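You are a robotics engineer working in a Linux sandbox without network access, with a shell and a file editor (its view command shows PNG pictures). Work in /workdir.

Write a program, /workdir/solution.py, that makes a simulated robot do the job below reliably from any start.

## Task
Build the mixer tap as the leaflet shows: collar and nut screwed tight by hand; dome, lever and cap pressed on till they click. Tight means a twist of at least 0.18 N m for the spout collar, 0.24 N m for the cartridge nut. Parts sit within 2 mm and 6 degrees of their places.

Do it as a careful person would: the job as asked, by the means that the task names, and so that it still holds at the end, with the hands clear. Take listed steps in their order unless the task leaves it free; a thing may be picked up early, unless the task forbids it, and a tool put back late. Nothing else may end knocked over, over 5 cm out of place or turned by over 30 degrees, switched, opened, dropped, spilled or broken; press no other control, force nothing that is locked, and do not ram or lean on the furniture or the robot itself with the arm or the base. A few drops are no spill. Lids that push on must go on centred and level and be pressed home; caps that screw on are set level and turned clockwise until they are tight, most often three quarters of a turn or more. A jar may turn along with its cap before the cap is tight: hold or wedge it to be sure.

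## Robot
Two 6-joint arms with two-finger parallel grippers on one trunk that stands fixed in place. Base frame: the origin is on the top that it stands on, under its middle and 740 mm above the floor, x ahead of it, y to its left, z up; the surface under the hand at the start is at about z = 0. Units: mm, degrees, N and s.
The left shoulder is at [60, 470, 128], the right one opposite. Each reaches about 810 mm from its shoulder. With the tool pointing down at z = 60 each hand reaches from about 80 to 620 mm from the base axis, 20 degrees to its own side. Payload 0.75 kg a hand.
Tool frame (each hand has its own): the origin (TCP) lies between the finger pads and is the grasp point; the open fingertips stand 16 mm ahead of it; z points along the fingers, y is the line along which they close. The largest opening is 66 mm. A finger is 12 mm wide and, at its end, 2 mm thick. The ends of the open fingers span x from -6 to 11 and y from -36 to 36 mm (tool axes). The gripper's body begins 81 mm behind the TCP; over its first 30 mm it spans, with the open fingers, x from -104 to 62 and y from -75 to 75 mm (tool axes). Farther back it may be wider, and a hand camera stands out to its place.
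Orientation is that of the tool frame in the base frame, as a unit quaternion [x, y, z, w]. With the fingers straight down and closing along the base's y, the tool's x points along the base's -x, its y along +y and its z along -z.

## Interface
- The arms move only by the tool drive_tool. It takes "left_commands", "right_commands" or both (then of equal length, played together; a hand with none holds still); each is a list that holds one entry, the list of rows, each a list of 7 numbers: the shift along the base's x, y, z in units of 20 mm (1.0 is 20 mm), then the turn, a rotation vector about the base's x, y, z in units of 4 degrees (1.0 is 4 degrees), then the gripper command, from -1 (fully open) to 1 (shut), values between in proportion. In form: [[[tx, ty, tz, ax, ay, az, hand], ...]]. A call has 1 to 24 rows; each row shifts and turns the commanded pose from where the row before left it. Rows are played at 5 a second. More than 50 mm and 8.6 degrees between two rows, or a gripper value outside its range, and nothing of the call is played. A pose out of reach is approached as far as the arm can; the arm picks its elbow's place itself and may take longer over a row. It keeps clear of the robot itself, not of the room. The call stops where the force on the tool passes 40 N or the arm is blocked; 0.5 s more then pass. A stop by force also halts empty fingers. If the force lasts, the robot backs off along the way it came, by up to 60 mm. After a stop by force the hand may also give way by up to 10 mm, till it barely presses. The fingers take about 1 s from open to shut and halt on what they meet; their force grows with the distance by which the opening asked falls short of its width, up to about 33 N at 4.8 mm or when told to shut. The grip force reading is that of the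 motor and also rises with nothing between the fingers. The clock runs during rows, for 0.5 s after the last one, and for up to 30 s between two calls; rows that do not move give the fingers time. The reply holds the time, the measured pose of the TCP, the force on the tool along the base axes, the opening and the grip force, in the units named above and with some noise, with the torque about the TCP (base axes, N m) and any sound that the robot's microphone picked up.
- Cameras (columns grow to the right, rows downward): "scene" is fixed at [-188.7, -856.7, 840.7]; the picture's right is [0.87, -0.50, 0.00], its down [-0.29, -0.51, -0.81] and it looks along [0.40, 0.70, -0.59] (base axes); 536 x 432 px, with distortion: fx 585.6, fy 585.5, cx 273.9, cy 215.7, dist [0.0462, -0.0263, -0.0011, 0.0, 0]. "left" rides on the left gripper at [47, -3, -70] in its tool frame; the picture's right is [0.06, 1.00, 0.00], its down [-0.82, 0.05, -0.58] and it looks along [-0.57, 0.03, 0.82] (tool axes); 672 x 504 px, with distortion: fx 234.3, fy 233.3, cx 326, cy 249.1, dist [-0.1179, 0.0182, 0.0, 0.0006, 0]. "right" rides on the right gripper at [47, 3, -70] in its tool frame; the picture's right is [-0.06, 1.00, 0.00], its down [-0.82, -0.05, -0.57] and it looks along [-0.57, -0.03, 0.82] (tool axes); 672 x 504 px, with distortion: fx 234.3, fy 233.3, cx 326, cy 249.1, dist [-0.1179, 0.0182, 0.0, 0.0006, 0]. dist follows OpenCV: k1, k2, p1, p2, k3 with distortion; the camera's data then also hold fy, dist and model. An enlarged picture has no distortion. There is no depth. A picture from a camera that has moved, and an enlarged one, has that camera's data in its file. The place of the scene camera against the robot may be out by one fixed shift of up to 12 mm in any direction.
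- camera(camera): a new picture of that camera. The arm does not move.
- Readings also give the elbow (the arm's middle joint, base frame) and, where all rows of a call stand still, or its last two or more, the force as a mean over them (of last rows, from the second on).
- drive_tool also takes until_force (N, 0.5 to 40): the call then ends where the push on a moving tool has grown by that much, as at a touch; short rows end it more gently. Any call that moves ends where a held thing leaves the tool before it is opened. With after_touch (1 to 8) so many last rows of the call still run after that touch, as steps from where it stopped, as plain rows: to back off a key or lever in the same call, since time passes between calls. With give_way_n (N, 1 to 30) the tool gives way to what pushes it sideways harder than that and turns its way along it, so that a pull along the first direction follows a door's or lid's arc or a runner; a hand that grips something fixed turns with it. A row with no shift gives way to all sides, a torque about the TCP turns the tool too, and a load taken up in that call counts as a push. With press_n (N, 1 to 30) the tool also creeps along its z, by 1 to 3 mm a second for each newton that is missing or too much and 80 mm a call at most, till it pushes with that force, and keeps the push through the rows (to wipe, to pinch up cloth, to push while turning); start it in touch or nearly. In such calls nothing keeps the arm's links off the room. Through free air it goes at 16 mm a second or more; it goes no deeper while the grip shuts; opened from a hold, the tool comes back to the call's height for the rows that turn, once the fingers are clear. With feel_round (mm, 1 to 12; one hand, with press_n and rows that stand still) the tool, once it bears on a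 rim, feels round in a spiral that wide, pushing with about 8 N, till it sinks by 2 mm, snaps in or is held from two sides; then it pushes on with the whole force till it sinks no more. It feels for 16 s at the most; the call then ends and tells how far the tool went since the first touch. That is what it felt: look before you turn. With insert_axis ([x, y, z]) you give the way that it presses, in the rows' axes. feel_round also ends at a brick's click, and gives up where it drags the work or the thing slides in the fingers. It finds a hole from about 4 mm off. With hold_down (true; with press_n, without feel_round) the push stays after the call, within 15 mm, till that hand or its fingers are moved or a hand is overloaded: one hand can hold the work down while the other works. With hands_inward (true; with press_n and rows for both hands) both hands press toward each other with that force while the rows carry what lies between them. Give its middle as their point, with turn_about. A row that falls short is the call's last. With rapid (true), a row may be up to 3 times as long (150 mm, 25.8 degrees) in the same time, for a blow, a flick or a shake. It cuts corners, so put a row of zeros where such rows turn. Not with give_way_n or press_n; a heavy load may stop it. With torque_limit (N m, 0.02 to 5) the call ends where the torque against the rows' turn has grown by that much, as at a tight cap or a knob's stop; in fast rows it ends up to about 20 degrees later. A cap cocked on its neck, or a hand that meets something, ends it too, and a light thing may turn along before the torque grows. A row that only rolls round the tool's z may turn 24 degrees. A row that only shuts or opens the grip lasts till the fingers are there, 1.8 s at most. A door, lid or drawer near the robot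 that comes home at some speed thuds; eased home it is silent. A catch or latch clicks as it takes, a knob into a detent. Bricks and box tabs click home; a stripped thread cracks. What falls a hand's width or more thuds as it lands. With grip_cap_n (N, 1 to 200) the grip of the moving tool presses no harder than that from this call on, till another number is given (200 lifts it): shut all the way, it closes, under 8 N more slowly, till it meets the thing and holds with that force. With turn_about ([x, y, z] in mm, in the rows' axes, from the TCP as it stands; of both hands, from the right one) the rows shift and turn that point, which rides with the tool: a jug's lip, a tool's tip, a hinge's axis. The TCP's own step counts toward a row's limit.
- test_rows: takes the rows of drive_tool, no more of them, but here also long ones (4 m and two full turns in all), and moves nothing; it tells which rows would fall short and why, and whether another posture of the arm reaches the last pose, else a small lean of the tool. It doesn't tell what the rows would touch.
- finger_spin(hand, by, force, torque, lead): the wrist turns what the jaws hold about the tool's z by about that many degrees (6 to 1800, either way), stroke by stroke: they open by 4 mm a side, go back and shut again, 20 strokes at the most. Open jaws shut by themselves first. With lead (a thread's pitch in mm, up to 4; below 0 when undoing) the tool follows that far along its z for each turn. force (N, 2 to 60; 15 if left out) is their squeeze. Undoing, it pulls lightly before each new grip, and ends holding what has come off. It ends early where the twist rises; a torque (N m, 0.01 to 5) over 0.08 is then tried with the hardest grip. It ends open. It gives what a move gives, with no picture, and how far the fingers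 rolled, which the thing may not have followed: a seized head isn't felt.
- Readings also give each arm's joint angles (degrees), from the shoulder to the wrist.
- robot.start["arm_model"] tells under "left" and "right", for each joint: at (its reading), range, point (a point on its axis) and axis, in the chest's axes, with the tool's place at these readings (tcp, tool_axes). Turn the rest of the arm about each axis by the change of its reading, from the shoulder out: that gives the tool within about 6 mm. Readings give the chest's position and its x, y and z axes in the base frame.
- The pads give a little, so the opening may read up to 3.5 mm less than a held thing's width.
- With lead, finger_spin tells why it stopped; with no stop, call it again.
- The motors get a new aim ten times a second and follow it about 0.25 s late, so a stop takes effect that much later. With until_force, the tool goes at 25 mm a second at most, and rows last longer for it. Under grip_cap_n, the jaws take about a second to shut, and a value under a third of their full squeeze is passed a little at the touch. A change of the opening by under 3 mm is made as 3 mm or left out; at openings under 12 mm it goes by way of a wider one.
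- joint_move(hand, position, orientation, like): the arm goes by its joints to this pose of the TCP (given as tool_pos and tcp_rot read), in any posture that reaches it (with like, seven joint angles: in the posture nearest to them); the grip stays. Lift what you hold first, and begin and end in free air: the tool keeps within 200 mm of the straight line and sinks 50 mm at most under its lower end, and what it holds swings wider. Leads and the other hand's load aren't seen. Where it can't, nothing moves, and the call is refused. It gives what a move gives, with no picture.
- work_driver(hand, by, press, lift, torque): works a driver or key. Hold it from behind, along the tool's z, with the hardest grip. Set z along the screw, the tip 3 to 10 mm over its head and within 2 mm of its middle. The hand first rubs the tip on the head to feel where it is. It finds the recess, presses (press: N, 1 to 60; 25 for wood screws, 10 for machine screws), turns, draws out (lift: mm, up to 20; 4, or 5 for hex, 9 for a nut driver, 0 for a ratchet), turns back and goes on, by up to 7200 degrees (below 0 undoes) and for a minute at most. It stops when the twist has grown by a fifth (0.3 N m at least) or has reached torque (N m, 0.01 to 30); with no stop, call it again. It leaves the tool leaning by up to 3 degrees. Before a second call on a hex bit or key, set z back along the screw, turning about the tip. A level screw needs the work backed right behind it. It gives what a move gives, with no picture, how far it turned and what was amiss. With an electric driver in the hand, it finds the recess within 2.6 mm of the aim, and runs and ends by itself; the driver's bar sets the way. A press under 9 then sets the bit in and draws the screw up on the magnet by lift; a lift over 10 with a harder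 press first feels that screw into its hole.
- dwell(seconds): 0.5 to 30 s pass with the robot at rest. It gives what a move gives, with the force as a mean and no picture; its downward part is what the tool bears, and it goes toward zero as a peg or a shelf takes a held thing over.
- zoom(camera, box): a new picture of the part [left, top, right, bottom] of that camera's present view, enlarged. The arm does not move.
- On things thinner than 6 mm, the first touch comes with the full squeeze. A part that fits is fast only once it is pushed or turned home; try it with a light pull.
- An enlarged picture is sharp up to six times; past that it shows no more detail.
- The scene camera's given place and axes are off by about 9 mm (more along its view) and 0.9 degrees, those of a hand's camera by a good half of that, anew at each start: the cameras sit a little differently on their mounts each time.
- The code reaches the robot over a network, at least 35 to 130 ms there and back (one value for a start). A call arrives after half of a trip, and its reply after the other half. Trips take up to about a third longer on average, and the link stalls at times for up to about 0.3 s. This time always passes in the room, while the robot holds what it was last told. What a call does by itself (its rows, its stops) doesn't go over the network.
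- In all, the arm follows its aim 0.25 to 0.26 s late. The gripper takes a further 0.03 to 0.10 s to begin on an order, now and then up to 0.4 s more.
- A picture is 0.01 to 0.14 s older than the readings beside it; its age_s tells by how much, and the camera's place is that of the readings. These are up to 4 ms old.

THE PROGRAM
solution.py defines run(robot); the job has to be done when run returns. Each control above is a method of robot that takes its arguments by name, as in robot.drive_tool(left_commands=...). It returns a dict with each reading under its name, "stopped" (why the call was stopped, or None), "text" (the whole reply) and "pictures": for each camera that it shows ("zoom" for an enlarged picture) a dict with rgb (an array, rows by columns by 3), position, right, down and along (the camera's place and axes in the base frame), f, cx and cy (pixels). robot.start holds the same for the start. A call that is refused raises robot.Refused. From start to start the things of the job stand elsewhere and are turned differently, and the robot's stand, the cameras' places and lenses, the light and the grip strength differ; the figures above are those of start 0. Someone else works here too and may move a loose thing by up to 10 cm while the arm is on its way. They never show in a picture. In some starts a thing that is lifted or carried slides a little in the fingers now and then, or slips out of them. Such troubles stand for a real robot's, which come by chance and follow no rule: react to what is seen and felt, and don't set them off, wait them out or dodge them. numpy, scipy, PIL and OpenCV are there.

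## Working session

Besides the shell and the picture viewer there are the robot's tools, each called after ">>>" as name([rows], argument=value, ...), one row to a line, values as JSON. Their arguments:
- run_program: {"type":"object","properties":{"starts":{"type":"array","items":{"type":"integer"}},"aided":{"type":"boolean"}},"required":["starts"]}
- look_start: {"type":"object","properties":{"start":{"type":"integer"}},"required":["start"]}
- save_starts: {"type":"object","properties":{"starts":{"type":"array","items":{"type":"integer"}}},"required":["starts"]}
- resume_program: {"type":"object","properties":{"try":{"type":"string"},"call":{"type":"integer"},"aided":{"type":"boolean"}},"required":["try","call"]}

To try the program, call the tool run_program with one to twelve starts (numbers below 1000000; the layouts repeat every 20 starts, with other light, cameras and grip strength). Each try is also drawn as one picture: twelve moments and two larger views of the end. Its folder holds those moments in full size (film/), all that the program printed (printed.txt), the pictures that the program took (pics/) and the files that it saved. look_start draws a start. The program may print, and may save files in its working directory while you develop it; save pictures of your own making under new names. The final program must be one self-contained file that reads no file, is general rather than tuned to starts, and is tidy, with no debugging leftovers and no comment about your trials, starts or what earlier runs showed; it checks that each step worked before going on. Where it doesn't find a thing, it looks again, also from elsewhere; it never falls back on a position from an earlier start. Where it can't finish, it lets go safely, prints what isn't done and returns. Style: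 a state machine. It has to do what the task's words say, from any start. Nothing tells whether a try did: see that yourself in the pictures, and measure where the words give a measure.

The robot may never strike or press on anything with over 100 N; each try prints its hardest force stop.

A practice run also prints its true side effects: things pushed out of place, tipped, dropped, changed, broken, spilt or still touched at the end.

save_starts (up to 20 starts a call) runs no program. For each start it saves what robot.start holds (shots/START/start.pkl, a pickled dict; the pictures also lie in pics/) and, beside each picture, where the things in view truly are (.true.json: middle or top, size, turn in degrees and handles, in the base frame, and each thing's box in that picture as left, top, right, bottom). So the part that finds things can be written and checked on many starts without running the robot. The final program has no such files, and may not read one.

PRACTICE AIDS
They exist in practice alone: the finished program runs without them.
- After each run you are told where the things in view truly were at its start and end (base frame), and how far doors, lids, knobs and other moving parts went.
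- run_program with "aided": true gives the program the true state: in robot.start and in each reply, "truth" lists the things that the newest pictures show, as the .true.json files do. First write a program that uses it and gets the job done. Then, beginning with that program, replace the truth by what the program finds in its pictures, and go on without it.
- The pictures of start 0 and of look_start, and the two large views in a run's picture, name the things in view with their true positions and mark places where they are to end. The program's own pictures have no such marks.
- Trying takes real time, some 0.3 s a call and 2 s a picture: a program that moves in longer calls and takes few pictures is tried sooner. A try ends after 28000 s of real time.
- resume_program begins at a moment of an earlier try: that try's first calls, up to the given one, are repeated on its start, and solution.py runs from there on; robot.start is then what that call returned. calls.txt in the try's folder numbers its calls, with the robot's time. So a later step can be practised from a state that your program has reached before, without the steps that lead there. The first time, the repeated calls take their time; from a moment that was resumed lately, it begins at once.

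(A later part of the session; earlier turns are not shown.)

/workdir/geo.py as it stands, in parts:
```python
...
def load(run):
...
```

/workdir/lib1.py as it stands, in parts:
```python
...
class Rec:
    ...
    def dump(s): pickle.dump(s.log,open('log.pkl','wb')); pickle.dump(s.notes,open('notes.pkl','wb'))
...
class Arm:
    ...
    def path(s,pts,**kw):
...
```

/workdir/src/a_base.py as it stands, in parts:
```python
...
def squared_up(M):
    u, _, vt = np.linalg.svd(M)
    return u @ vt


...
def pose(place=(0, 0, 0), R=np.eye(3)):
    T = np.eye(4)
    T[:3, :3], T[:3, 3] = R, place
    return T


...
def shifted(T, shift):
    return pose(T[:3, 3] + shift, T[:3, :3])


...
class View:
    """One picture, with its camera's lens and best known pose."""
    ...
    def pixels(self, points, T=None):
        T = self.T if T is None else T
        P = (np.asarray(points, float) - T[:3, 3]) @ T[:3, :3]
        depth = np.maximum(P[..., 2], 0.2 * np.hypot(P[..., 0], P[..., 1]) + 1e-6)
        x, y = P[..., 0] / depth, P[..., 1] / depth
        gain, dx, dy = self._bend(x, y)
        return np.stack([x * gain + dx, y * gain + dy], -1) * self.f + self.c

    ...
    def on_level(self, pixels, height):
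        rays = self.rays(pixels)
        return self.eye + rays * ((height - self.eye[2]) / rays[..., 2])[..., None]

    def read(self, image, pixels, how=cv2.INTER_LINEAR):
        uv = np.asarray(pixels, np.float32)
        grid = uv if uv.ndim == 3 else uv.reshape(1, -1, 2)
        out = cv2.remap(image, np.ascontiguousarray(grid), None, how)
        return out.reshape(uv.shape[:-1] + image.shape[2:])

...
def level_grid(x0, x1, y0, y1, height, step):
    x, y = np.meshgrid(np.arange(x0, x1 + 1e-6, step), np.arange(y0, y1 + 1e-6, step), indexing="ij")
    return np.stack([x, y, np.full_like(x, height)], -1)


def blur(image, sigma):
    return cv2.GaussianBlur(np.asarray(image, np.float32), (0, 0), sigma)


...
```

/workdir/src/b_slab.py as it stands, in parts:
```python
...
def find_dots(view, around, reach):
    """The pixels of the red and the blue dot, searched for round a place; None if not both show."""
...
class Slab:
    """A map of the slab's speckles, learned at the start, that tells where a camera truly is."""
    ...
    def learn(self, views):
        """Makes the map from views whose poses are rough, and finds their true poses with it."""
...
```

```bash
cd /workdir && cat src/b_slab.py && cat geo.py kin.py lib1.py solution.py | head -500
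```

```text
# ---------------------------------------------------------------- the granite slab as a landmark

SLAB_TOP = 50.0
SLAB_HALF = np.array([75.0, 85.0])
DOTS = np.array([[-45.0, 50.0, SLAB_TOP], [-45.0, -50.0, SLAB_TOP]])
DOT_RADIUS = 8.0


def dot_colours(rgb):
    """How red and how blue each pixel is."""
    r, g, b = np.moveaxis(rgb.astype(np.float32), -1, 0)
    total = r + g + b + 30
    return (r - 2 * g + b) / total, (b - r) / total


def find_dots(view, around, reach):
    """The pixels of the red and the blue dot, searched for round a place; None if not both show."""
    grid = level_grid(around[0] - reach, around[0] + reach, around[1] - reach, around[1] + reach, SLAB_TOP, 1.0)
    pixels = view.pixels(grid)
    colours = dot_colours(view.read(view.rgb, pixels))
    grey = view.read(view.grey, pixels)
    speckle = blur(np.abs(grey - blur(grey, 3)) / (blur(grey, 3) + 20), 10)
    found = []
    for colour in colours:
        score = blur(colour, 4) - blur(colour, 12)
        peaks = np.argwhere((score == cv2.dilate(score, np.ones((15, 15)))) & (score > 0.04))
        found.append([(score[tuple(p)], p) for p in peaks])
    pairs = [(min(a, b) * speckle[tuple((p + q) // 2)], p, q) for a, p in found[0] for b, q in found[1]
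             if abs(size(p - q) - 100) < 16 and speckle[tuple((p + q) // 2)] > 0.04]
    if not pairs:
        return None
    middles = []
    for which, cell in enumerate(max(pairs, key=lambda pair: pair[0])[1:]):
        middle = grid[tuple(cell)]
        for _ in range(2):
            patch = middle + level_grid(-13, 13, -13, 13, 0, 0.25)
            pixels = view.pixels(patch)
            if not view.shows(pixels[20:-20, 20:-20]).all():
                return None
            r, g, b = np.moveaxis(view.read(view.rgb.astype(np.float32), pixels), -1, 0)
            colour, radius = b - r if which else r - g, np.linalg.norm(patch - middle, axis=-1)
            inner, outer = np.median(colour[radius < 5]), np.median(colour[radius > 11])
            weight = np.clip(((colour - outer) / (inner - outer + 1e-6) - 0.3) / 0.4, 0, 1) * (radius < 12)
            if not 0.6 < weight.sum() / 16 / (np.pi * DOT_RADIUS ** 2) < 1.5:
                return None
            middle = (patch * weight[..., None]).sum((0, 1)) / weight.sum()
        middles.append(middle)
    return view.pixels(middles)


def fit_camera(view, points, pixels, prior):
    """Moves the view's camera till the points fall on their pixels; gives the misses in pixels."""
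    scale = np.array([1, 1, 1, 0.3, 0.3, 0.3])
    start, x = view.T, np.zeros(6)
    for soft in (4.0, 2.0, 1.0, 0.5, 0.3, 0.3):
        now = view.pixels(points, moved(start, x * scale))
        slopes = np.stack([(view.pixels(points, moved(start, (x + 1e-3 * e) * scale)) - now).ravel() * 1e3
                           for e in np.eye(6)], 1)
        miss = np.linalg.norm(pixels - now, axis=1)
        weight = np.repeat(1 / np.sqrt(1 + (miss / soft) ** 2), 2)
        x = solve(slopes * weight[:, None], ((pixels - now).ravel() + slopes @ x) * weight, prior)
    view.T = moved(start, x * scale)
    return np.linalg.norm(pixels - view.pixels(points), axis=1)


class Slab:
    """A map of the slab's speckles, learned at the start, that tells where a camera truly is."""

    CELL = 0.75

    def __init__(self):
        self.grid = level_grid(-SLAB_HALF[0], SLAB_HALF[0], -SLAB_HALF[1], SLAB_HALF[1], SLAB_TOP, self.CELL)
        self.image = self.known = None

    @staticmethod
    def _speckles(view, grid):
        grey = view.read(view.grey, view.pixels(grid), cv2.INTER_CUBIC)
        grey = grey - blur(grey, 6)
        return grey / np.sqrt(blur(grey * grey, 6) + 9)

    def _open_to(self, view):
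        """The cells that neither the fingers nor the column hide."""
        seen = view.shows(view.pixels(self.grid))
        for height in np.arange(SLAB_TOP, min(166, view.eye[2]), 6):
            share = (height - SLAB_TOP) / (view.eye[2] - SLAB_TOP)
            crossing = self.grid + share * (view.eye - self.grid)
            seen &= np.hypot(crossing[..., 0], crossing[..., 1]) > 32 - 6 * (height > 95)
        return seen

    def draw(self, views):
        images = np.array([self._speckles(view, self.grid) for view in views])
        weights = np.array([self._open_to(view) * (view.eye[2] - SLAB_TOP) ** 2
                            / np.linalg.norm(self.grid - view.eye, axis=-1) ** 4 for view in views])
        self.known = weights.sum(0) > 0
        self.image = ((images * weights).sum(0) / (weights.sum(0) + 1e-15)).astype(np.float32)

    def _match(self, view, reach, step, least):
        """Points of the map and the pixels where the view shows them."""
        half, margin = 12, (reach + 0.01) * self.CELL
        grid = level_grid(-SLAB_HALF[0] - margin, SLAB_HALF[0] + margin,
                          -SLAB_HALF[1] - margin, SLAB_HALF[1] + margin, SLAB_TOP, self.CELL)
        image = self._speckles(view, grid)
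        points, seen = [], []
        for i in range(half + 3, self.image.shape[0] - half - 3, step):
            for j in range(half + 3, self.image.shape[1] - half - 3, step):
                rows, columns = slice(i - half, i + half + 1), slice(j - half, j + half + 1)
                if not self.known[rows, columns].all():
                    continue
                window = image[i - half:i + half + 1 + 2 * reach, j - half:j + half + 1 + 2 * reach]
                score = cv2.matchTemplate(window, self.image[rows, columns], cv2.TM_CCOEFF_NORMED)
                peak = summit(score) if score.max() > least else None
                if peak is not None:
                    points.append(self.grid[i, j])
                    seen.append(grid[i, j] + np.r_[peak, 0] * self.CELL)
        return np.reshape(points, (-1, 3)), np.reshape(seen, (-1, 3))

    def locate(self, view, reach=12):
        """Corrects the view's pose; gives the matched points and pixels, or None if too few show."""
        guess = view.T
        points, seen = self._match(view, reach, 16, 0.55)
        if len(points) >= 8:
            _, agree = cv2.estimateAffine2D(points[:, :2].copy(), seen[:, :2].copy(), ransacReprojThreshold=2.0)
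            agree = np.zeros(len(points), bool) if agree is None else agree.ravel() > 0
            points, seen = points[agree], seen[agree]
        for _ in range(2):
            if len(points) >= 8:
                fit_camera(view, points, view.pixels(seen), 0.02)
                points, seen = self._match(view, 3, 12, 0.65)
        if len(points) >= 25:
            pixels = view.pixels(seen)
            good = fit_camera(view, points, pixels, 0.005) < 0.5
            if good.sum() >= 25 and np.linalg.svd(points[good] - points[good].mean(0))[1][1] > 100:
                view.located = True
                return points[good], pixels[good]
        view.T = guess
        return None

    def learn(self, views):
        """Makes the map from views whose poses are rough, and finds their true poses with it."""
        dots = [find_dots(view, DOTS.mean(0), 130) for view in views]
        views, dots = [v for v, d in zip(views, dots) if d is not None], [d for d in dots if d is not None]
        if len(views) < 4:
            raise Setback("the slab's dots show in too few pictures")
        for view, pixels in zip(views, dots):
            fit_camera(view, DOTS, pixels, [0.02, 0.02, 0.02, 0.05, 0.05, 0.05])
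        first = max(range(len(views)), key=lambda k: self._open_to(views[k]).mean()
                    * unit(views[k].eye - SLAB_TOP * Z)[2] ** 2)
        for _ in range(2):
            self.draw([views[first]])
            matches = [self.locate(view, 24) for view in views]
            kept = [k for k, match in enumerate(matches) if match is not None]
            if len(kept) < 4 or first not in kept:
                raise Setback("the pictures of the slab do not agree")
            self._adjust(views, first, kept, matches, dots)
        self.draw([views[k] for k in kept])

    @staticmethod
    def _adjust(views, first, kept, matches, dots):
        """Fits all cameras at once; the map's points stay on the rays of the first one."""
        starts = {k: views[k].T for k in kept}
        rays = {k: (matches[k][0] - views[first].eye) @ starts[first][:3, :3] for k in kept}

        def misses(x):
            T = {k: moved(starts[k], step) for k, step in zip(kept, x.reshape(-1, 6))}
            out = []
            for k in kept:
                ray, eye = rays[k] @ T[first][:3, :3].T, T[first][:3, 3]
                points = eye + ray * ((SLAB_TOP - eye[2]) / ray[:, 2:])
                out += [views[k].pixels(points, T[k]) - matches[k][1], views[k].pixels(DOTS, T[k]) - dots[k]]
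            return np.concatenate(out).ravel()

        x = least_squares(misses, np.zeros(6 * len(kept)), x_scale="jac", max_nfev=12).x
        x = least_squares(misses, x, x_scale="jac", loss="soft_l1", f_scale=0.2, max_nfev=12).x
        for k, step in zip(kept, x.reshape(-1, 6)):
            views[k].T = moved(starts[k], step)
import numpy as np, cv2, json, pickle, glob
from scipy.spatial.transform import Rotation as Rot
from scipy.optimize import least_squares
def ortho(M):
    u,s,vt=np.linalg.svd(M); return u@vt
class View:
    def __init__(s,p,rgb=None):
        s.rgb=p['rgb'] if rgb is None else rgb
        s.R=ortho(np.c_[p['right'],p['down'],p['along']]); s.t=np.array(p['position'],float)
        s.R0,s.t0=s.R.copy(),s.t.copy()
        s.f=np.array([p['f'],p.get('fy',p['f'])]); s.c=np.array([p['cx'],p['cy']])-0.5; s.dist=np.array(p.get('dist',[0]*5),float)
    def proj(s,X,R=None,t=None):
        R=s.R if R is None else R; t=s.t if t is None else t
        Y=(np.asarray(X,float)-t)@R
        z=np.maximum(Y[...,2],1e-3); x=Y[...,0]/z; y=Y[...,1]/z
        k1,k2,p1,p2,k3=s.dist; r2=x*x+y*y; g=1+r2*(k1+r2*(k2+r2*k3))
        return np.stack([x*g+2*p1*x*y+p2*(r2+2*x*x), y*g+p1*(r2+2*y*y)+2*p2*x*y],-1)*s.f+s.c
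    def ray(s,uv):
        d=(np.asarray(uv,float)-s.c)/s.f; x,y=d[...,0].copy(),d[...,1].copy()
        k1,k2,p1,p2,k3=s.dist
        for _ in range(30):
            r2=x*x+y*y; g=1+r2*(k1+r2*(k2+r2*k3))
            x,y=(d[...,0]-2*p1*x*y-p2*(r2+2*x*x))/g,(d[...,1]-p1*(r2+2*y*y)-2*p2*x*y)/g
        v=np.stack([x,y,np.ones_like(x)],-1)@s.R.T
        return v/np.linalg.norm(v,axis=-1,keepdims=True)
    def hit(s,uv,z):
        d=s.ray(uv); return s.t+d*((z-s.t[2])/d[...,2])[...,None]
    def sample(s,X,img=None):
        uv=s.proj(X).astype(np.float32)
        return cv2.remap(s.rgb if img is None else img,uv[...,0],uv[...,1],cv2.INTER_CUBIC)
def plane(x0,x1,y0,y1,z,res):
    x,y=np.meshgrid(np.arange(x0,x1+1e-6,res),np.arange(y0,y1+1e-6,res),indexing='ij')
    return np.stack([x,y,np.full_like(x,z)],-1)
def load(run):
    log=pickle.load(open(f'runs/{run}/log.pkl','rb')); out=[]; last=None
    files={k:sorted(glob.glob(f'runs/{run}/pics/*_{k}.png')) for k in ('left','right','scene','zoom')}
    for i,(n,kw,r) in enumerate(log):
        if 'left_tool_pos' in r: last=r
        for k,p in r['pictures'].items():
            f=files[k].pop(0)
            v=View(p,cv2.imread(f)[:,:,::-1].copy()); v.read=last; v.cam=kw.get('camera',k); v.kind=k; v.i=i; v.file=f; v.truth=r.get('truth'); out.append(v)
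    return log,out
from geo import *
J=[0,1,3,4,5,6]
def TR(R,t):
    T=np.eye(4); T[:3,:3]=R; T[:3,3]=t; return T
class Kin:
    def __init__(s,start,h):
        m=start['arm_model'][h]; c=np.array(start['chest position'])
        s.q0=np.array(m['at'])[J]; s.p=np.array(m['point'])[J]+c; s.a=np.array(m['axis'])[J]; s.a/=np.linalg.norm(s.a,axis=1)[:,None]
        s.T0=TR(ortho(np.array(m['tool_axes']).T),np.array(m['tcp'])+c); s.range=np.array(m['range'])[J]
    def fk(s,q,full=False):
        T=np.eye(4); P=[];A=[]
        for i in range(6):
            P.append(T[:3,:3]@s.p[i]+T[:3,3]); A.append(T[:3,:3]@s.a[i])
            R=Rot.from_rotvec(s.a[i]*np.radians(q[i]-s.q0[i])).as_matrix(); T=T@TR(R,s.p[i]-R@s.p[i])
        T=T@s.T0
        return (T,np.array(P),np.array(A)) if full else T
def readT(r,h): return TR(Rot.from_quat(r[h+'_tcp_rot']).as_matrix(),r[h+'_tool_pos'])
def diff(A,B): return np.r_[A[:3,3]-B[:3,3],Rot.from_matrix(A[:3,:3]@B[:3,:3].T).as_rotvec(degrees=True)]
if __name__=='__main__':
    np.set_printoptions(precision=2,suppress=True,linewidth=150)
    for run in ('005_start1','005_start3'):
        log,V=load(run)
        for h in ('left','right'):
            k=Kin(log[0][2],h)
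            D=np.array([diff(k.fk(np.array(r[h+'_joint angles'])[J]),readT(r,h)) for n,kw,r in log if h+'_tool_pos' in r])
            print(run,h,D.mean(0),D.std(0),abs(D).max(0))
            M=np.array([(np.linalg.inv(readT(v.read,h))@TR(v.R0,v.t0))[:3].ravel() for v in V if v.cam==h]); print(M.mean(0),M.std(0)*10)
    import pickle
    for s in range(20):
        d=pickle.load(open(f'shots/{s}/start.pkl','rb')); 
        o=[]
        for h in ('left','right'):
            v=View(d[h] if h in d else d['pictures'][h]); M=np.linalg.inv(readT(d,h))@TR(v.R0,v.t0); o+=[M[:3,3],M[:3,2],round(v.f[0])]
        print(s,d['chest position'],d['arm_model']['left']['point'][1],*o)
def ik(k,T,q):
    q=np.array(q,float)
    for _ in range(20):
        F,P,A=k.fk(q,True); e=diff(T,F)
        Jm=np.vstack([np.cross(A,F[:3,3]-P).T*np.pi/180,A.T]); dq=np.linalg.solve(Jm.T@Jm+1e-6*np.eye(6),Jm.T@e); q+=dq
        if abs(dq).max()<1e-4: break
    return q
import numpy as np, cv2, pickle
from scipy.spatial.transform import Rotation as Rot
class Rec:
    def __init__(s,robot):
        s._r=robot; s.start=robot.start; s.Refused=robot.Refused; s.log=[('start',{},s._lite(robot.start))]; s.notes=[]
    def _lite(s,r):
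        r=dict(r); r['pictures']={k:{a:b for a,b in p.items() if a!='rgb'} for k,p in r.get('pictures',{}).items()}; return r
    def __getattr__(s,n):
        def f(**kw):
            r=getattr(s._r,n)(**kw); s.log.append((n,kw,s._lite(r))); return r
        return f
    def dump(s): pickle.dump(s.log,open('log.pkl','wb')); pickle.dump(s.notes,open('notes.pkl','wb'))
def run(robot):
    robot=Rec(robot)
    try: main(robot)
    finally: robot.dump()
DOWN=Rot.from_quat([0,1,0,0])
def ori(yaw=0,tilt=0): return Rot.from_euler('z',yaw,degrees=True)*Rot.from_euler('y',-tilt,degrees=True)*DOWN
class Arm:
    def __init__(s,robot,h):
        s.r=robot; s.h=h; s.last=robot.start; s.g=-1; s.p,s.R=s.pose(); s.sh=np.array([60,470 if h=='left' else -470,128])
    def pose(s): return np.array(s.last[s.h+'_tool_pos']),Rot.from_quat(s.last[s.h+'_tcp_rot'])
    def radial(s,P): return np.degrees(np.arctan2(P[1]-s.sh[1],P[0]-s.sh[0]))
    def path(s,pts,**kw):
        rows=[]
        for P,R in pts:
            rows.append(list((P-s.p)/20)+list((R*s.R.inv()).as_rotvec(degrees=True)/4)+[s.g]); s.p,s.R=np.array(P,float),R
        for i in range(0,len(rows),24):
            s.last=s.r.drive_tool(**{s.h+'_commands':[rows[i:i+24]]},**kw)
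            if s.last['stopped']: print(s.last['stopped']); s.p,s.R=s.pose(); break
            if 'out of reach' in s.last['text']: print('reach',s.p)
        p,R=s.pose(); s.r.notes.append((len(s.r.log)-1,s.h,s.p.copy(),s.R.as_matrix()))
        return np.r_[p-s.p,(R*s.R.inv()).as_rotvec(degrees=True)]
    def go(s,P,R=None,step=25,**kw):
        if R is None: R=s.R
        d=np.array(P)-s.p; w=(R*s.R.inv()).as_rotvec()
        n=int(max(1,np.ceil(np.linalg.norm(d)/step),np.ceil(np.linalg.norm(w)/0.14)))
        return s.path([(s.p+d*i/n,Rot.from_rotvec(w*i/n)*s.R) for i in range(1,n+1)],**kw)
import numpy as np, cv2, pickle
from scipy.spatial.transform import Rotation as Rot
class Rec:
    def __init__(s,robot):
        s._r=robot; s.start=robot.start; s.Refused=robot.Refused; s.log=[('start',{},s._lite(robot.start))]; s.notes=[]
    def _lite(s,r):
        r=dict(r); r['pictures']={k:{a:b for a,b in p.items() if a!='rgb'} for k,p in r.get('pictures',{}).items()}; return r
    def __getattr__(s,n):
        def f(**kw):
            r=getattr(s._r,n)(**kw); s.log.append((n,kw,s._lite(r))); return r
        return f
    def dump(s): pickle.dump(s.log,open('log.pkl','wb')); pickle.dump(s.notes,open('notes.pkl','wb'))
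def run(robot):
    robot=Rec(robot)
    try: main(robot)
    finally: robot.dump()
DOWN=Rot.from_quat([0,1,0,0])
def ori(yaw=0,tilt=0): return Rot.from_euler('z',yaw,degrees=True)*Rot.from_euler('y',-tilt,degrees=True)*DOWN
class Arm:
    def __init__(s,robot,h):
        s.r=robot; s.h=h; s.last=robot.start; s.g=-1; s.p,s.R=s.pose(); s.sh=np.array([60,470 if h=='left' else -470,128])
    def pose(s): return np.array(s.last[s.h+'_tool_pos']),Rot.from_quat(s.last[s.h+'_tcp_rot'])
    def radial(s,P): return np.degrees(np.arctan2(P[1]-s.sh[1],P[0]-s.sh[0]))
    def path(s,pts,**kw):
        rows=[]
        for P,R in pts:
            rows.append(list((P-s.p)/20)+list((R*s.R.inv()).as_rotvec(degrees=True)/4)+[s.g]); s.p,s.R=np.array(P,float),R
        for i in range(0,len(rows),24):
            s.last=s.r.drive_tool(**{s.h+'_commands':[rows[i:i+24]]},**kw)
            if s.last['stopped']: print(s.last['stopped']); s.p,s.R=s.pose(); break
            if 'out of reach' in s.last['text']: print('reach',s.p)
        p,R=s.pose(); s.r.notes.append((len(s.r.log)-1,s.h,s.p.copy(),s.R.as_matrix()))
        return np.r_[p-s.p,(R*s.R.inv()).as_rotvec(degrees=True)]
    def go(s,P,R=None,step=25,**kw):
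        if R is None: R=s.R
        d=np.array(P)-s.p; w=(R*s.R.inv()).as_rotvec()
        n=int(max(1,np.ceil(np.linalg.norm(d)/step),np.ceil(np.linalg.norm(w)/0.14)))
        return s.path([(s.p+d*i/n,Rot.from_rotvec(w*i/n)*s.R) for i in range(1,n+1)],**kw)
def main(robot):
    L,R=Arm(robot,'left'),Arm(robot,'right')
    by=[t for t in robot.start['truth'] if t['name']=='tap body'][0]['centre'][1]
    rng=np.random.default_rng(0)
    for a,o,sg in ((R,L,-1),(L,R,1)):
        o.go([o.p[0]-50,o.p[1]-sg*100,240]); o.go([300,-sg*330,220],ori())
        a.go([300,by+sg*150,230],ori(-sg*50,30))
        for i in range(32):
            while True:
                P=np.array([rng.uniform(230,500),by+sg*rng.uniform(-10,250),rng.uniform(125,270)])
                aim=np.degrees(np.arctan2(by-P[1],370-P[0])) if np.hypot(by-P[1],370-P[0])>60 else a.radial(P)
                yaw=aim+rng.uniform(-50,50); tilt=rng.uniform(0,55) 
                Q=ori(yaw,tilt)*Rot.from_euler('x',rng.uniform(-12,12),degrees=True)
                w=P-200*Q.as_matrix()[:,2]
                if abs(yaw-a.radial(P))<70 and 300<np.linalg.norm(w-a.sh)<585 and (P[2]>205 or np.hypot(by-P[1],370-P[0])>120): break
            m=(P+a.p)/2
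            if min(P[2],a.p[2])<205: m[2]=210; a.go(m,Rot.from_rotvec((Q*a.R.inv()).as_rotvec()/2)*a.R)
            a.go(P,Q); a.last=robot.dwell(seconds=1.5); robot.camera(camera=a.h)
        a.go([300,by+sg*200,230],ori(-sg*50,10)); a.go([270,by+sg*190,130],ori(-sg*20,0))
        for g in (-1,-0.3,0.4,-1):
            a.g=g; a.path([(a.p,a.R)]*8); robot.camera(camera=a.h)
        a.go([300,by+sg*200,230])
```

```bash
cd /workdir && cat cal.py cal2.py cal3.py meas.py mont.py && ls runs/008_start1 runs/008_start1/pics | head -30
```

```text
from geo import *
ZG=50.; RES=0.75
def norm(g,s=6):
    g=g.astype(np.float32); g=g-cv2.GaussianBlur(g,(0,0),s); return g/np.sqrt(cv2.GaussianBlur(g*g,(0,0),s)+9)
def gray(v): return cv2.cvtColor(v.rgb,cv2.COLOR_RGB2GRAY).astype(np.float32)
def fitpose(v,X,uv,loss='soft_l1',prior=0):
    def res(p): return np.r_[(v.proj(X,Rot.from_rotvec(p[:3]/200).as_matrix()@v.R,v.t+p[3:])-uv).ravel(),p*prior]
    r=least_squares(res,np.zeros(6),loss=loss,f_scale=0.3)
    v.R=Rot.from_rotvec(r.x[:3]/200).as_matrix()@v.R; v.t=v.t+r.x[3:]
    return np.linalg.norm(r.fun[:-6].reshape(-1,2),axis=1)
def hidden(v,X,c):
    d=X-v.t; out=np.zeros(X.shape[:-1],bool)
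    for z in np.arange(ZG,166,6):
        P=v.t+d*((z-v.t[2])/d[...,2])[...,None]
        out|=np.hypot(P[...,0]-c[0],P[...,1]-c[1])<(33 if z<50 else 29 if z<90 else 25)
    return out
def sub(m,i,j):
    f=lambda a,b,c:0.5*(a-c)/(a-2*b+c-1e-9)
    return i+f(m[i-1,j],m[i,j],m[i+1,j]), j+f(m[i,j-1],m[i,j],m[i,j+1])
class Map:
    def __init__(s,c):
        s.c=np.array(c,float); s.X=plane(c[0]-75,c[0]+75,c[1]-85,c[1]+85,ZG,RES); s.sum=np.zeros(s.X.shape[:2],np.float32); s.w=s.sum.copy()
    def add(s,v,w=None):
        ok=~hidden(v,s.X,s.c); im=norm(v.sample(s.X,gray(v)))
        if s.w.max()>0:
            m=s.img(); cc=cv2.GaussianBlur(m*im,(0,0),8); known=cv2.GaussianBlur((s.w>0).astype(np.float32),(0,0),8)>0.9
            ok&=(cc>0.5)|(~known&(cv2.erode(v.sample(s.X,gray(v)),np.ones((1,1)))>0)&(cv2.GaussianBlur(im*im,(0,0),4)>0.6))
        s.sum+=im*ok; s.w+=ok
    def img(s): return s.sum/np.maximum(s.w,1e-3)
    def match(s,v,rad,h=12,step=12,thr=0.6):
        M=s.img(); P=plane(s.c[0]-75-rad*RES,s.c[0]+75+rad*RES,s.c[1]-85-rad*RES,s.c[1]+85+rad*RES+.5,ZG,RES)
        I=norm(v.sample(P,gray(v))); X=[];U=[]; ids=[]
        for i in range(h+2,M.shape[0]-h-2,step):
            for j in range(h+2,M.shape[1]-h-2,step):
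                if (s.w[i-h:i+h+1,j-h:j+h+1]>0).mean()<0.98: continue
                m=cv2.matchTemplate(I[i-h:i+h+1+2*rad,j-h:j+h+1+2*rad],M[i-h:i+h+1,j-h:j+h+1],cv2.TM_CCOEFF_NORMED)
                a,b=np.unravel_index(m.argmax(),m.shape)
                if m[a,b]<thr or a in(0,2*rad) or b in(0,2*rad): continue
                a,b=sub(m,a,b); X.append(s.X[i,j]); U.append(s.X[i,j]+np.array([a-rad,b-rad,0])*RES); ids.append((i,j))
        X=np.array(X).reshape(-1,3);U=np.array(U).reshape(-1,3)
        return X,U,ids
    def locate(s,v):
        X,U,_=s.match(v,70,h=14,step=20,thr=0.5)
        if len(X)<5: return 0
        A,inl=cv2.estimateAffine2D(X[:,:2].copy(),U[:,:2].copy(),ransacReprojThreshold=2.5)
        if inl is None or inl.sum()<5: return 0
        inl=inl.ravel()>0; fitpose(v,X[inl],v.proj(U[inl]),prior=0.01)
        for rad in (6,3,3):
            X,U,ids=s.match(v,rad)
            if len(X)<8: return 0
            uv=v.proj(U); e=fitpose(v,X,uv,prior=0.001)
        v.obs=(X,uv,ids); v.err=np.median(e)
        return len(X)
if __name__=='__main__':
    log,V=load('005_start0')
    v=[v for v in V if v.i==3][0]
    c=np.array([(72,122),(770,155),(731,749),(51,723)])
    U=np.c_[260+c[:,1]*.25,-135+c[:,0]*.25,[42]*4]; X=np.array([[295,-100,42],[295,70,42],[445,70,42],[445,-100,42.]])
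    print(fitpose(v,X,v.proj(U),'linear'))
    m=Map([370,-15]); m.add(v)
    V=[v for v in V if v.kind!='scene']
    for it in range(2):
        good=[]
        for v in V:
            v.R,v.t=v.R0.copy(),v.t0.copy()
            n=m.locate(v)
            if it: print(v.i,v.cam,n,n and round(v.err,2),np.round(v.t-v.t0,1),np.round(Rot.from_matrix(v.R@v.R0.T).as_rotvec(degrees=True),2))
            if n>40: good.append(v)
        if not it:
            for v in good: m.add(v)
    cv2.imwrite('v/a.png',cv2.resize(np.clip(m.img()*70+128,0,255),None,fx=3,fy=3))
    pickle.dump(m.__dict__,open('map0.pkl','wb'))
import sys
from cal import *
from kin import *
for run,by in (('006_start0',-15),('006_start3',-65),('005_start1',-15)):
    log,V=load(run); m=Map([370,by]); d=pickle.load(open('map0.pkl','rb')); m.sum,m.w=d['sum'],d['w']
    out=[]
    for v in V:
        if v.kind=='scene': continue
        n=m.locate(v)
        if n>=30: out.append(dict(h=v.cam,n=n,err=v.err,q=np.array(v.read[v.cam+'_joint angles'])[J],T=TR(v.R,v.t),T0=TR(v.R0,v.t0),read=v.read,i=v.i,prev=[np.array(r[v.cam+'_joint angles'])[J] for _,_,r in log[:v.i] if 'time_s' in r]))
    print(run,len(V),len(out),np.median([o['err'] for o in out]))
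    pickle.dump((log[0][2],out),open(f'cal_{run}.pkl','wb'))
from kin import *
np.set_printoptions(precision=2,suppress=True,linewidth=170)
def torque(k,q):
    F,P,A=k.fk(q,True); tau=np.zeros(6)
    for m,c,n in ((0.8,(P[1]+P[2])/2,2),(0.9,(P[2]+P[4])/2,3),(0.9,F[:3,3]-120*F[:3,2],6)):
        for j in range(n): tau[j]+=np.cross(c-P[j],[0,0,-9.81*m])@A[j]/1000
    return tau
for run in ('006_start0','006_start3','005_start1'):
    st,O=pickle.load(open(f'cal_{run}.pkl','rb'))
    for h in('left','right'):
        k=Kin(st,h); o=[x for x in O if x['h']==h and x['n']>60 and x['prev']]
        M=np.mean([np.linalg.inv(k.fk(x['q']))@x['T0'] for x in o],0); M[:3,:3]=ortho(M[:3,:3])
        for x in o:
            x['q2']=ik(k,x['T0']@np.linalg.inv(M),x['q']); x['tau']=torque(k,x['q2'])
            s=np.zeros(6); q=x['prev'][0].copy()
            for p in x['prev'][1:]:
                s=np.clip(s+(p-q)/0.3,-1,1); q=p
            x['s']=s
        for name,w in (('off',(0,0)),('off+sag',(1,0)),('off+sag+back',(1,1))):
            def res(p,pr=True):
                E=TR(Rot.from_rotvec(np.radians(p[9:12])).as_matrix(),p[6:9])
                r=np.array([diff(k.fk(x['q2']+p[:6]+w[0]*p[12:18]*x['tau']+w[1]*p[18:24]*x['s'])@M@E,x['T'])*[1,1,1,3,3,3] for x in o])
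                return np.r_[r.ravel(),p*0.03] if pr else r/[1,1,1,3,3,3]
            p=least_squares(res,np.zeros(24)).x; r=res(p,False)
            print(run,h,len(o),name,'rms',r.std(0),'off',p[:6],'mount',p[6:12],*(['sag',p[12:18]] if w[0] else []),*(['back',p[18:]] if w[1] else []))
from cal import *
from kin import *
def getmap(by):
    m=Map([370,by]); d=pickle.load(open('map0.pkl','rb')); m.sum,m.w=d['sum'],d['w']; return m
def heat(views,c,rs,zs,arc=70,axis=np.eye(3)):
    H=np.zeros((len(zs),len(rs)))
    for v in views:
        g=cv2.GaussianBlur(v.rgb.astype(np.float32),(0,0),0.8); gx=cv2.Sobel(g,-1,1,0)/8; gy=cv2.Sobel(g,-1,0,1)/8
        d=(v.t-c)@axis; a0=np.arctan2(d[1],d[0]); a=a0+np.radians(np.linspace(-arc,arc,61))
        for i,z in enumerate(zs):
            f=lambda a:v.proj(c+np.stack([rs[:,None]*np.cos(a),rs[:,None]*np.sin(a),np.full((len(rs),len(a)),z)],-1)@axis.T)
            u=f(a).astype(np.float32); t=f(a+1e-3)-f(a); t/=np.linalg.norm(t,axis=-1,keepdims=True)
            G=cv2.remap(gx,u[...,0],u[...,1],1)*t[...,1:]-cv2.remap(gy,u[...,0],u[...,1],1)*t[...,:1]
            H[i]+=np.log1p(np.linalg.norm(G,axis=-1)/2).mean(1)
    return H/len(views)
def peaks(H,rs,zs,n=14):
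    from scipy.ndimage import maximum_filter
    P=np.argwhere(H==maximum_filter(H,7)); P=sorted(P,key=lambda p:-H[tuple(p)])[:n]
    return sorted([(round(zs[i],1),round(rs[j],1),round(H[i,j],2)) for i,j in P])
def side(v,c,w,z0,z1,res=0.15,off=0):
    d=v.t-c; d[2]=0; d/=np.linalg.norm(d); e=np.array([-d[1],d[0],0])
    s,z=np.meshgrid(np.arange(-w,w,res),np.arange(z1,z0,-res))
    im=v.sample(np.array([c[0],c[1],0])+d*off+s[...,None]*e+z[...,None]*[0,0,1.]).copy()
    for zz in range(int(np.ceil(z0/5)*5),int(z1),5):
        y=int((z1-zz)/res); cv2.line(im,(0,y),(14 if zz%10 else 28,y),(255,0,0),1)
        if zz%10==0: cv2.putText(im,str(zz),(30,y+4),0,.4,(255,0,0),1); cv2.line(im,(im.shape[1]//2-6,y),(im.shape[1]//2+6,y),(255,0,0),1)
    for ss in range(-int(w//5*5),int(w),5):
        x=int((ss+w)/res); cv2.line(im,(x,0),(x,10 if ss%10 else 20),(255,0,0),1)
    return im
import sys,cv2,numpy as np,glob
# usage: mont.py out cols width flip files...
out,cols,w,flip=sys.argv[1],int(sys.argv[2]),int(sys.argv[3]),int(sys.argv[4])
ims=[]
for f in sys.argv[5:]:
    i=cv2.imread(f)
    if flip: i=i[::-1,::-1]
    i=cv2.resize(i,(w,w*3//4),interpolation=cv2.INTER_AREA if i.shape[1]>w else cv2.INTER_CUBIC).copy()
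    cv2.putText(i,f.split('/')[-1][:-4],(4,14),0,0.45,(0,0,255),1)
    ims.append(i)
while len(ims)%cols: ims.append(np.zeros_like(ims[0]))
cv2.imwrite(out,np.vstack([np.hstack(ims[i:i+cols]) for i in range(0,len(ims),cols)]))
runs/008_start1:
calls.txt
film
film.png
log.pkl
notes.pkl
pics
printed.txt
solution.py

runs/008_start1/pics:
000_left.json
000_left.png
000_right.json
000_right.png
000_scene.json
000_scene.png
007_right.json
007_right.png
012_right.json
012_right.png
017_right.json
017_right.png
021_right.json
021_right.png
025_right.json
025_right.png
029_right.json
029_right.png
032_right.json
```

View /workdir/start0/pics/000_scene.png

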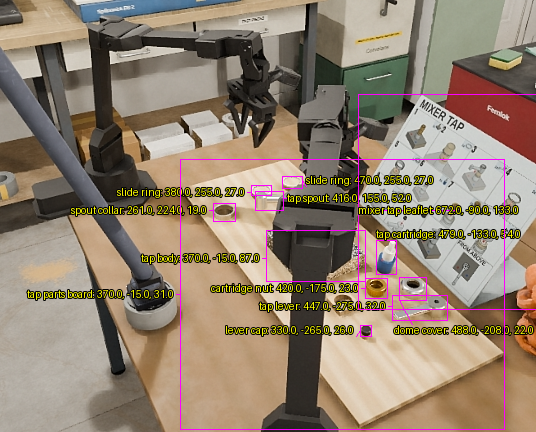

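```bash
cd /workdir && python mont.py v/a.png 6 336 1 $(ls runs/008_start1/pics/*_right.png | sed -n '2,37p') && cat runs/008_start1/printed.txt | head
```

```text
(no output)
```

View /workdir/v/a.png

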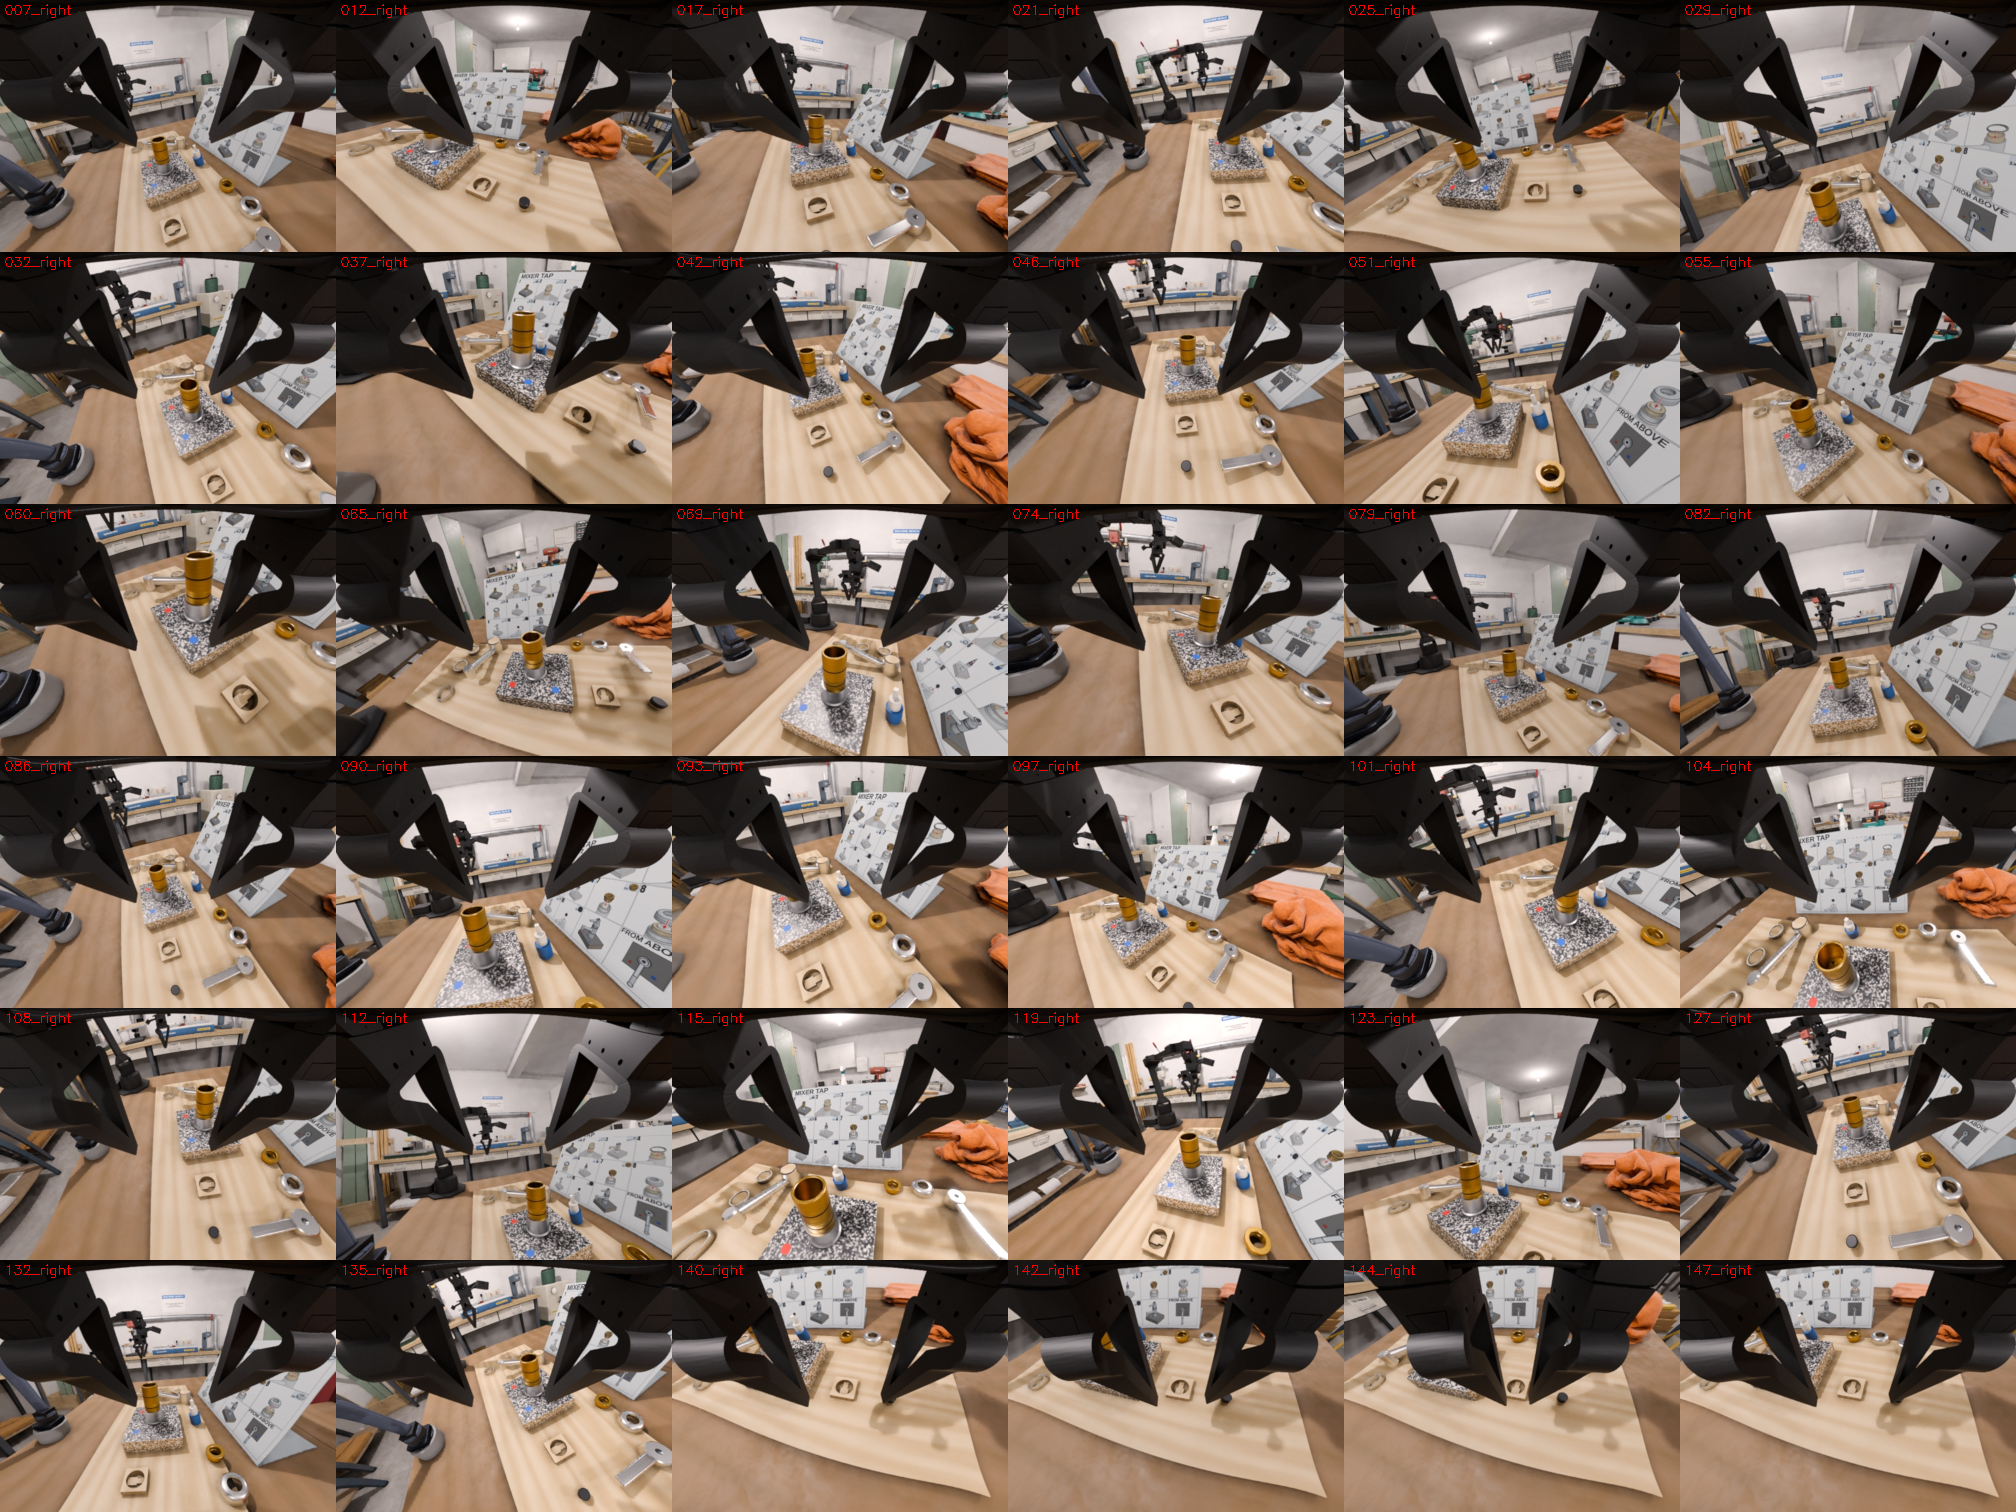

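```bash
cd /workdir && cat > dv.py <<'EOF'
"""dev: loads src modules into this namespace, and runs' pictures"""
import glob, pickle, json, time, sys, os
for _f in sorted(glob.glob('/workdir/src/[a-y]_*.py')):
    exec(compile(open(_f).read(),_f,'exec'),globals())
np.set_printoptions(precision=2,suppress=True,linewidth=170)
def camT(p): return pose(p['position'],squared_up(np.c_[p['right'],p['down'],p['along']]))
def loadrun(run,origin=None):
    run=glob.glob(f'/workdir/runs/{run}*')[0] if not os.path.isdir(f'/workdir/runs/{run}') else f'/workdir/runs/{run}'
    log=pickle.load(open(f'{run}/log.pkl','rb')); out=[]; last=None
    files={k:sorted(glob.glob(f'{run}/pics/*_{k}.png')) for k in ('left','right','scene','zoom')}
    if origin is None:
        t=[t for t in log[0][2].get('truth',[]) if t['name']=='tap body']
        origin=np.array([*t[0]['centre'][:2],0.]) if t else np.array([370,-15,0.])
    for i,(n,kw,r) in enumerate(log):
        if 'left_tool_pos' in r: last=r
        for k,p in r['pictures'].items():
            f=files[k].pop(0); p=dict(p); p['rgb']=cv2.imread(f)[:,:,::-1].copy()
            v=View(p,shifted(camT(p),-origin)); v.T0=v.T.copy(); v.reading=last; v.cam=kw.get('camera',k); v.kind=k; v.i=i; v.file=f; v.truth=r.get('truth'); out.append(v)
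    return log,out,origin
def save(name,rgb): cv2.imwrite(f'/workdir/v/{name}.png',np.ascontiguousarray(np.clip(rgb,0,255).astype(np.uint8)[...,::-1]) if rgb.ndim==3 else np.clip(rgb,0,255).astype(np.uint8))
def tile(ims,cols):
    ims=list(ims); h=max(i.shape[0] for i in ims); w=max(i.shape[1] for i in ims)
    ims=[np.pad(i,((0,h-i.shape[0]),(0,w-i.shape[1]))+((0,0),)*(i.ndim-2)) for i in ims]
    while len(ims)%cols: ims.append(np.zeros_like(ims[0]))
    return np.vstack([np.hstack(ims[i:i+cols]) for i in range(0,len(ims),cols)])
EOF
cat > t1.py <<'EOF'
from dv import *
log,V,o=loadrun('008_start1')
for h in ('right','left'):
    W=[v for v in V if v.cam==h][1:33]
    mx=np.max([v.grey for v in W],0)
    free=(cv2.erode((blur(mx,1)>130).astype(np.uint8),np.ones((5,5))))
    for v in W: v.free=free
    save('m'+h,mx)
W=[v for v in V if v.cam in('right','left') and v.free.min()==0]
t=time.time()
D=[find_dots(v,DOTS.mean(0),130) for v in W]; print(time.time()-t,sum(d is not None for d in D))
for v,d in zip(W,D):
    if d is not None: print(v.i,v.on_level(d,50)[:,:2].ravel())
s=Slab(); t=time.time()
W2=[v for v,d in zip(W,D) if d is not None][::3]
s.learn(W2); print(time.time()-t,[v.located for v in W2])
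save('a',cv2.resize(s.image*60+128,None,fx=3,fy=3))
EOF
python t1.py
```

```text
3.623922348022461 46
6 [-46.8    8.91 -44.4  -76.12]
10 [-40.19  31.56 -33.82 -57.47]
21 [-25.43  50.79 -19.47 -46.7 ]
27 [-36.47  31.03 -34.34 -60.99]
31 [-39.    48.65 -31.35 -45.83]
38 [-46.35   9.19 -43.91 -74.98]
46 [-33.94  25.09 -31.89 -65.08]
50 [-45.74  35.43 -40.27 -53.86]
54 [-21.16  47.34 -17.17 -52.87]
61 [-51.66  34.37 -44.53 -52.65]
71 [-37.74  16.32 -36.79 -71.95]
80 [-42.39  10.48 -39.01 -75.51]
83 [-40.16  38.58 -35.93 -54.3 ]
89 [-44.59  21.58 -41.47 -66.33]
92 [-51.38  30.88 -45.86 -58.05]
95 [-27.47  38.94  78.69  45.57]
98 [-36.18  23.57  -3.62 102.7 ]
101 [-32.25  46.26 -26.71 -48.13]
109 [-43.09   5.54 -68.85 106.31]
112 [-43.14  24.55 -39.7  -64.62]
129 [-45.57  54.94 -41.42 -49.72]
133 [-44.87  47.83 -41.63 -62.18]
137 [-51.53  49.86 -48.63 -58.02]
140 [-46.82  42.82 -45.82 -67.65]
143 [-50.13  48.09 -48.25 -59.14]
147 [-42.86  36.55 -39.78 -75.59]
151 [-55.74  46.05 -56.45 -63.45]
154 [-48.13  54.28 -42.9  -51.08]
157 [ 61.42 -51.27 -47.94 -39.02]
163 [-52.98  61.46 -47.47 -40.38]
169 [-50.85  66.87 -45.5  -34.17]
173 [-35.78  50.14 -30.2  -60.93]
177 [-51.28  65.66 -45.86 -35.93]
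180 [-42.79  51.69 -38.85 -54.38]
188 [-49.89  43.64 -48.57 -67.54]
191 [-61.75  34.46  -9.13 -40.47]
195 [-39.95  53.21 -35.09 -53.67]
203 [-39.64  40.62 -35.98 -72.19]
209 [-54.44  54.99 -50.32 -49.74]
217 [-45.22  55.74 -40.83 -49.03]
220 [-44.87  36.54 -41.66 -73.57]
223 [-47.93  54.92 -44.94 -49.48]
227 [-45.08  46.13 -39.74 -64.27]
231 [-42.4   44.02 -37.85 -64.59]
235 [-36.02  46.56 -30.46 -63.99]
239 [-44.64  44.6  -41.09 -65.45]
30.83827233314514 [True, True, True, True, True, True, True, True, True, True, True, True, True, True, True, True]
```

```bash
cd /workdir && cat > t2.py <<'EOF'
from dv import *
log,V,o=loadrun('008_start1')
print([t for t in log[0][2]['truth'] if t['name']=='tap body'])
for h in ('right','left'):
    W=[v for v in V if v.cam==h][1:33]
    mx=np.max([v.grey for v in W],0)
    free=(cv2.erode((blur(mx,1)>130).astype(np.uint8),np.ones((5,5))))
    for v in W: v.free=free
W=[v for v in V if v.cam in('right','left') and v.free.min()==0]
W2=[v for v in W if v.i in (21,27,54,61,101,129,137,151,173,195,217,235,239)]
s=Slab(); t=time.time()
s.learn(W2); print(time.time()-t,[v.located for v in W2])
G=level_grid(-90,90,-100,100,50,0.2)
ims=[v.read(v.rgb,v.pixels(G),cv2.INTER_CUBIC) for v in W2]
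im=np.median(ims,0).astype(np.uint8)
for x in(-75,75): im[int(round((x+90)/.2)),::4]=(255,0,0)
for y in(-85,85): im[::4,int(round((y+100)/.2))]=(255,0,0)
for r in (22,26,29): cv2.circle(im,(500,450),int(r*5),(0,255,0),1)
save('a',im)
pickle.dump((s.image,s.known),open('slab1.pkl','wb'))
EOF
python t2.py
```

```text
[{'name': 'tap body', 'centre': [370.0, -15.0, 87.0], 'size': [170.0, 150.0, 151.0], 'yaw': -90.0, 'tilt': 0, 'foot_top_z': [12.0, 163.0]}]
18.46223497390747 [True, True, True, True, True, True, True, True, True, True, True, True, True]
```

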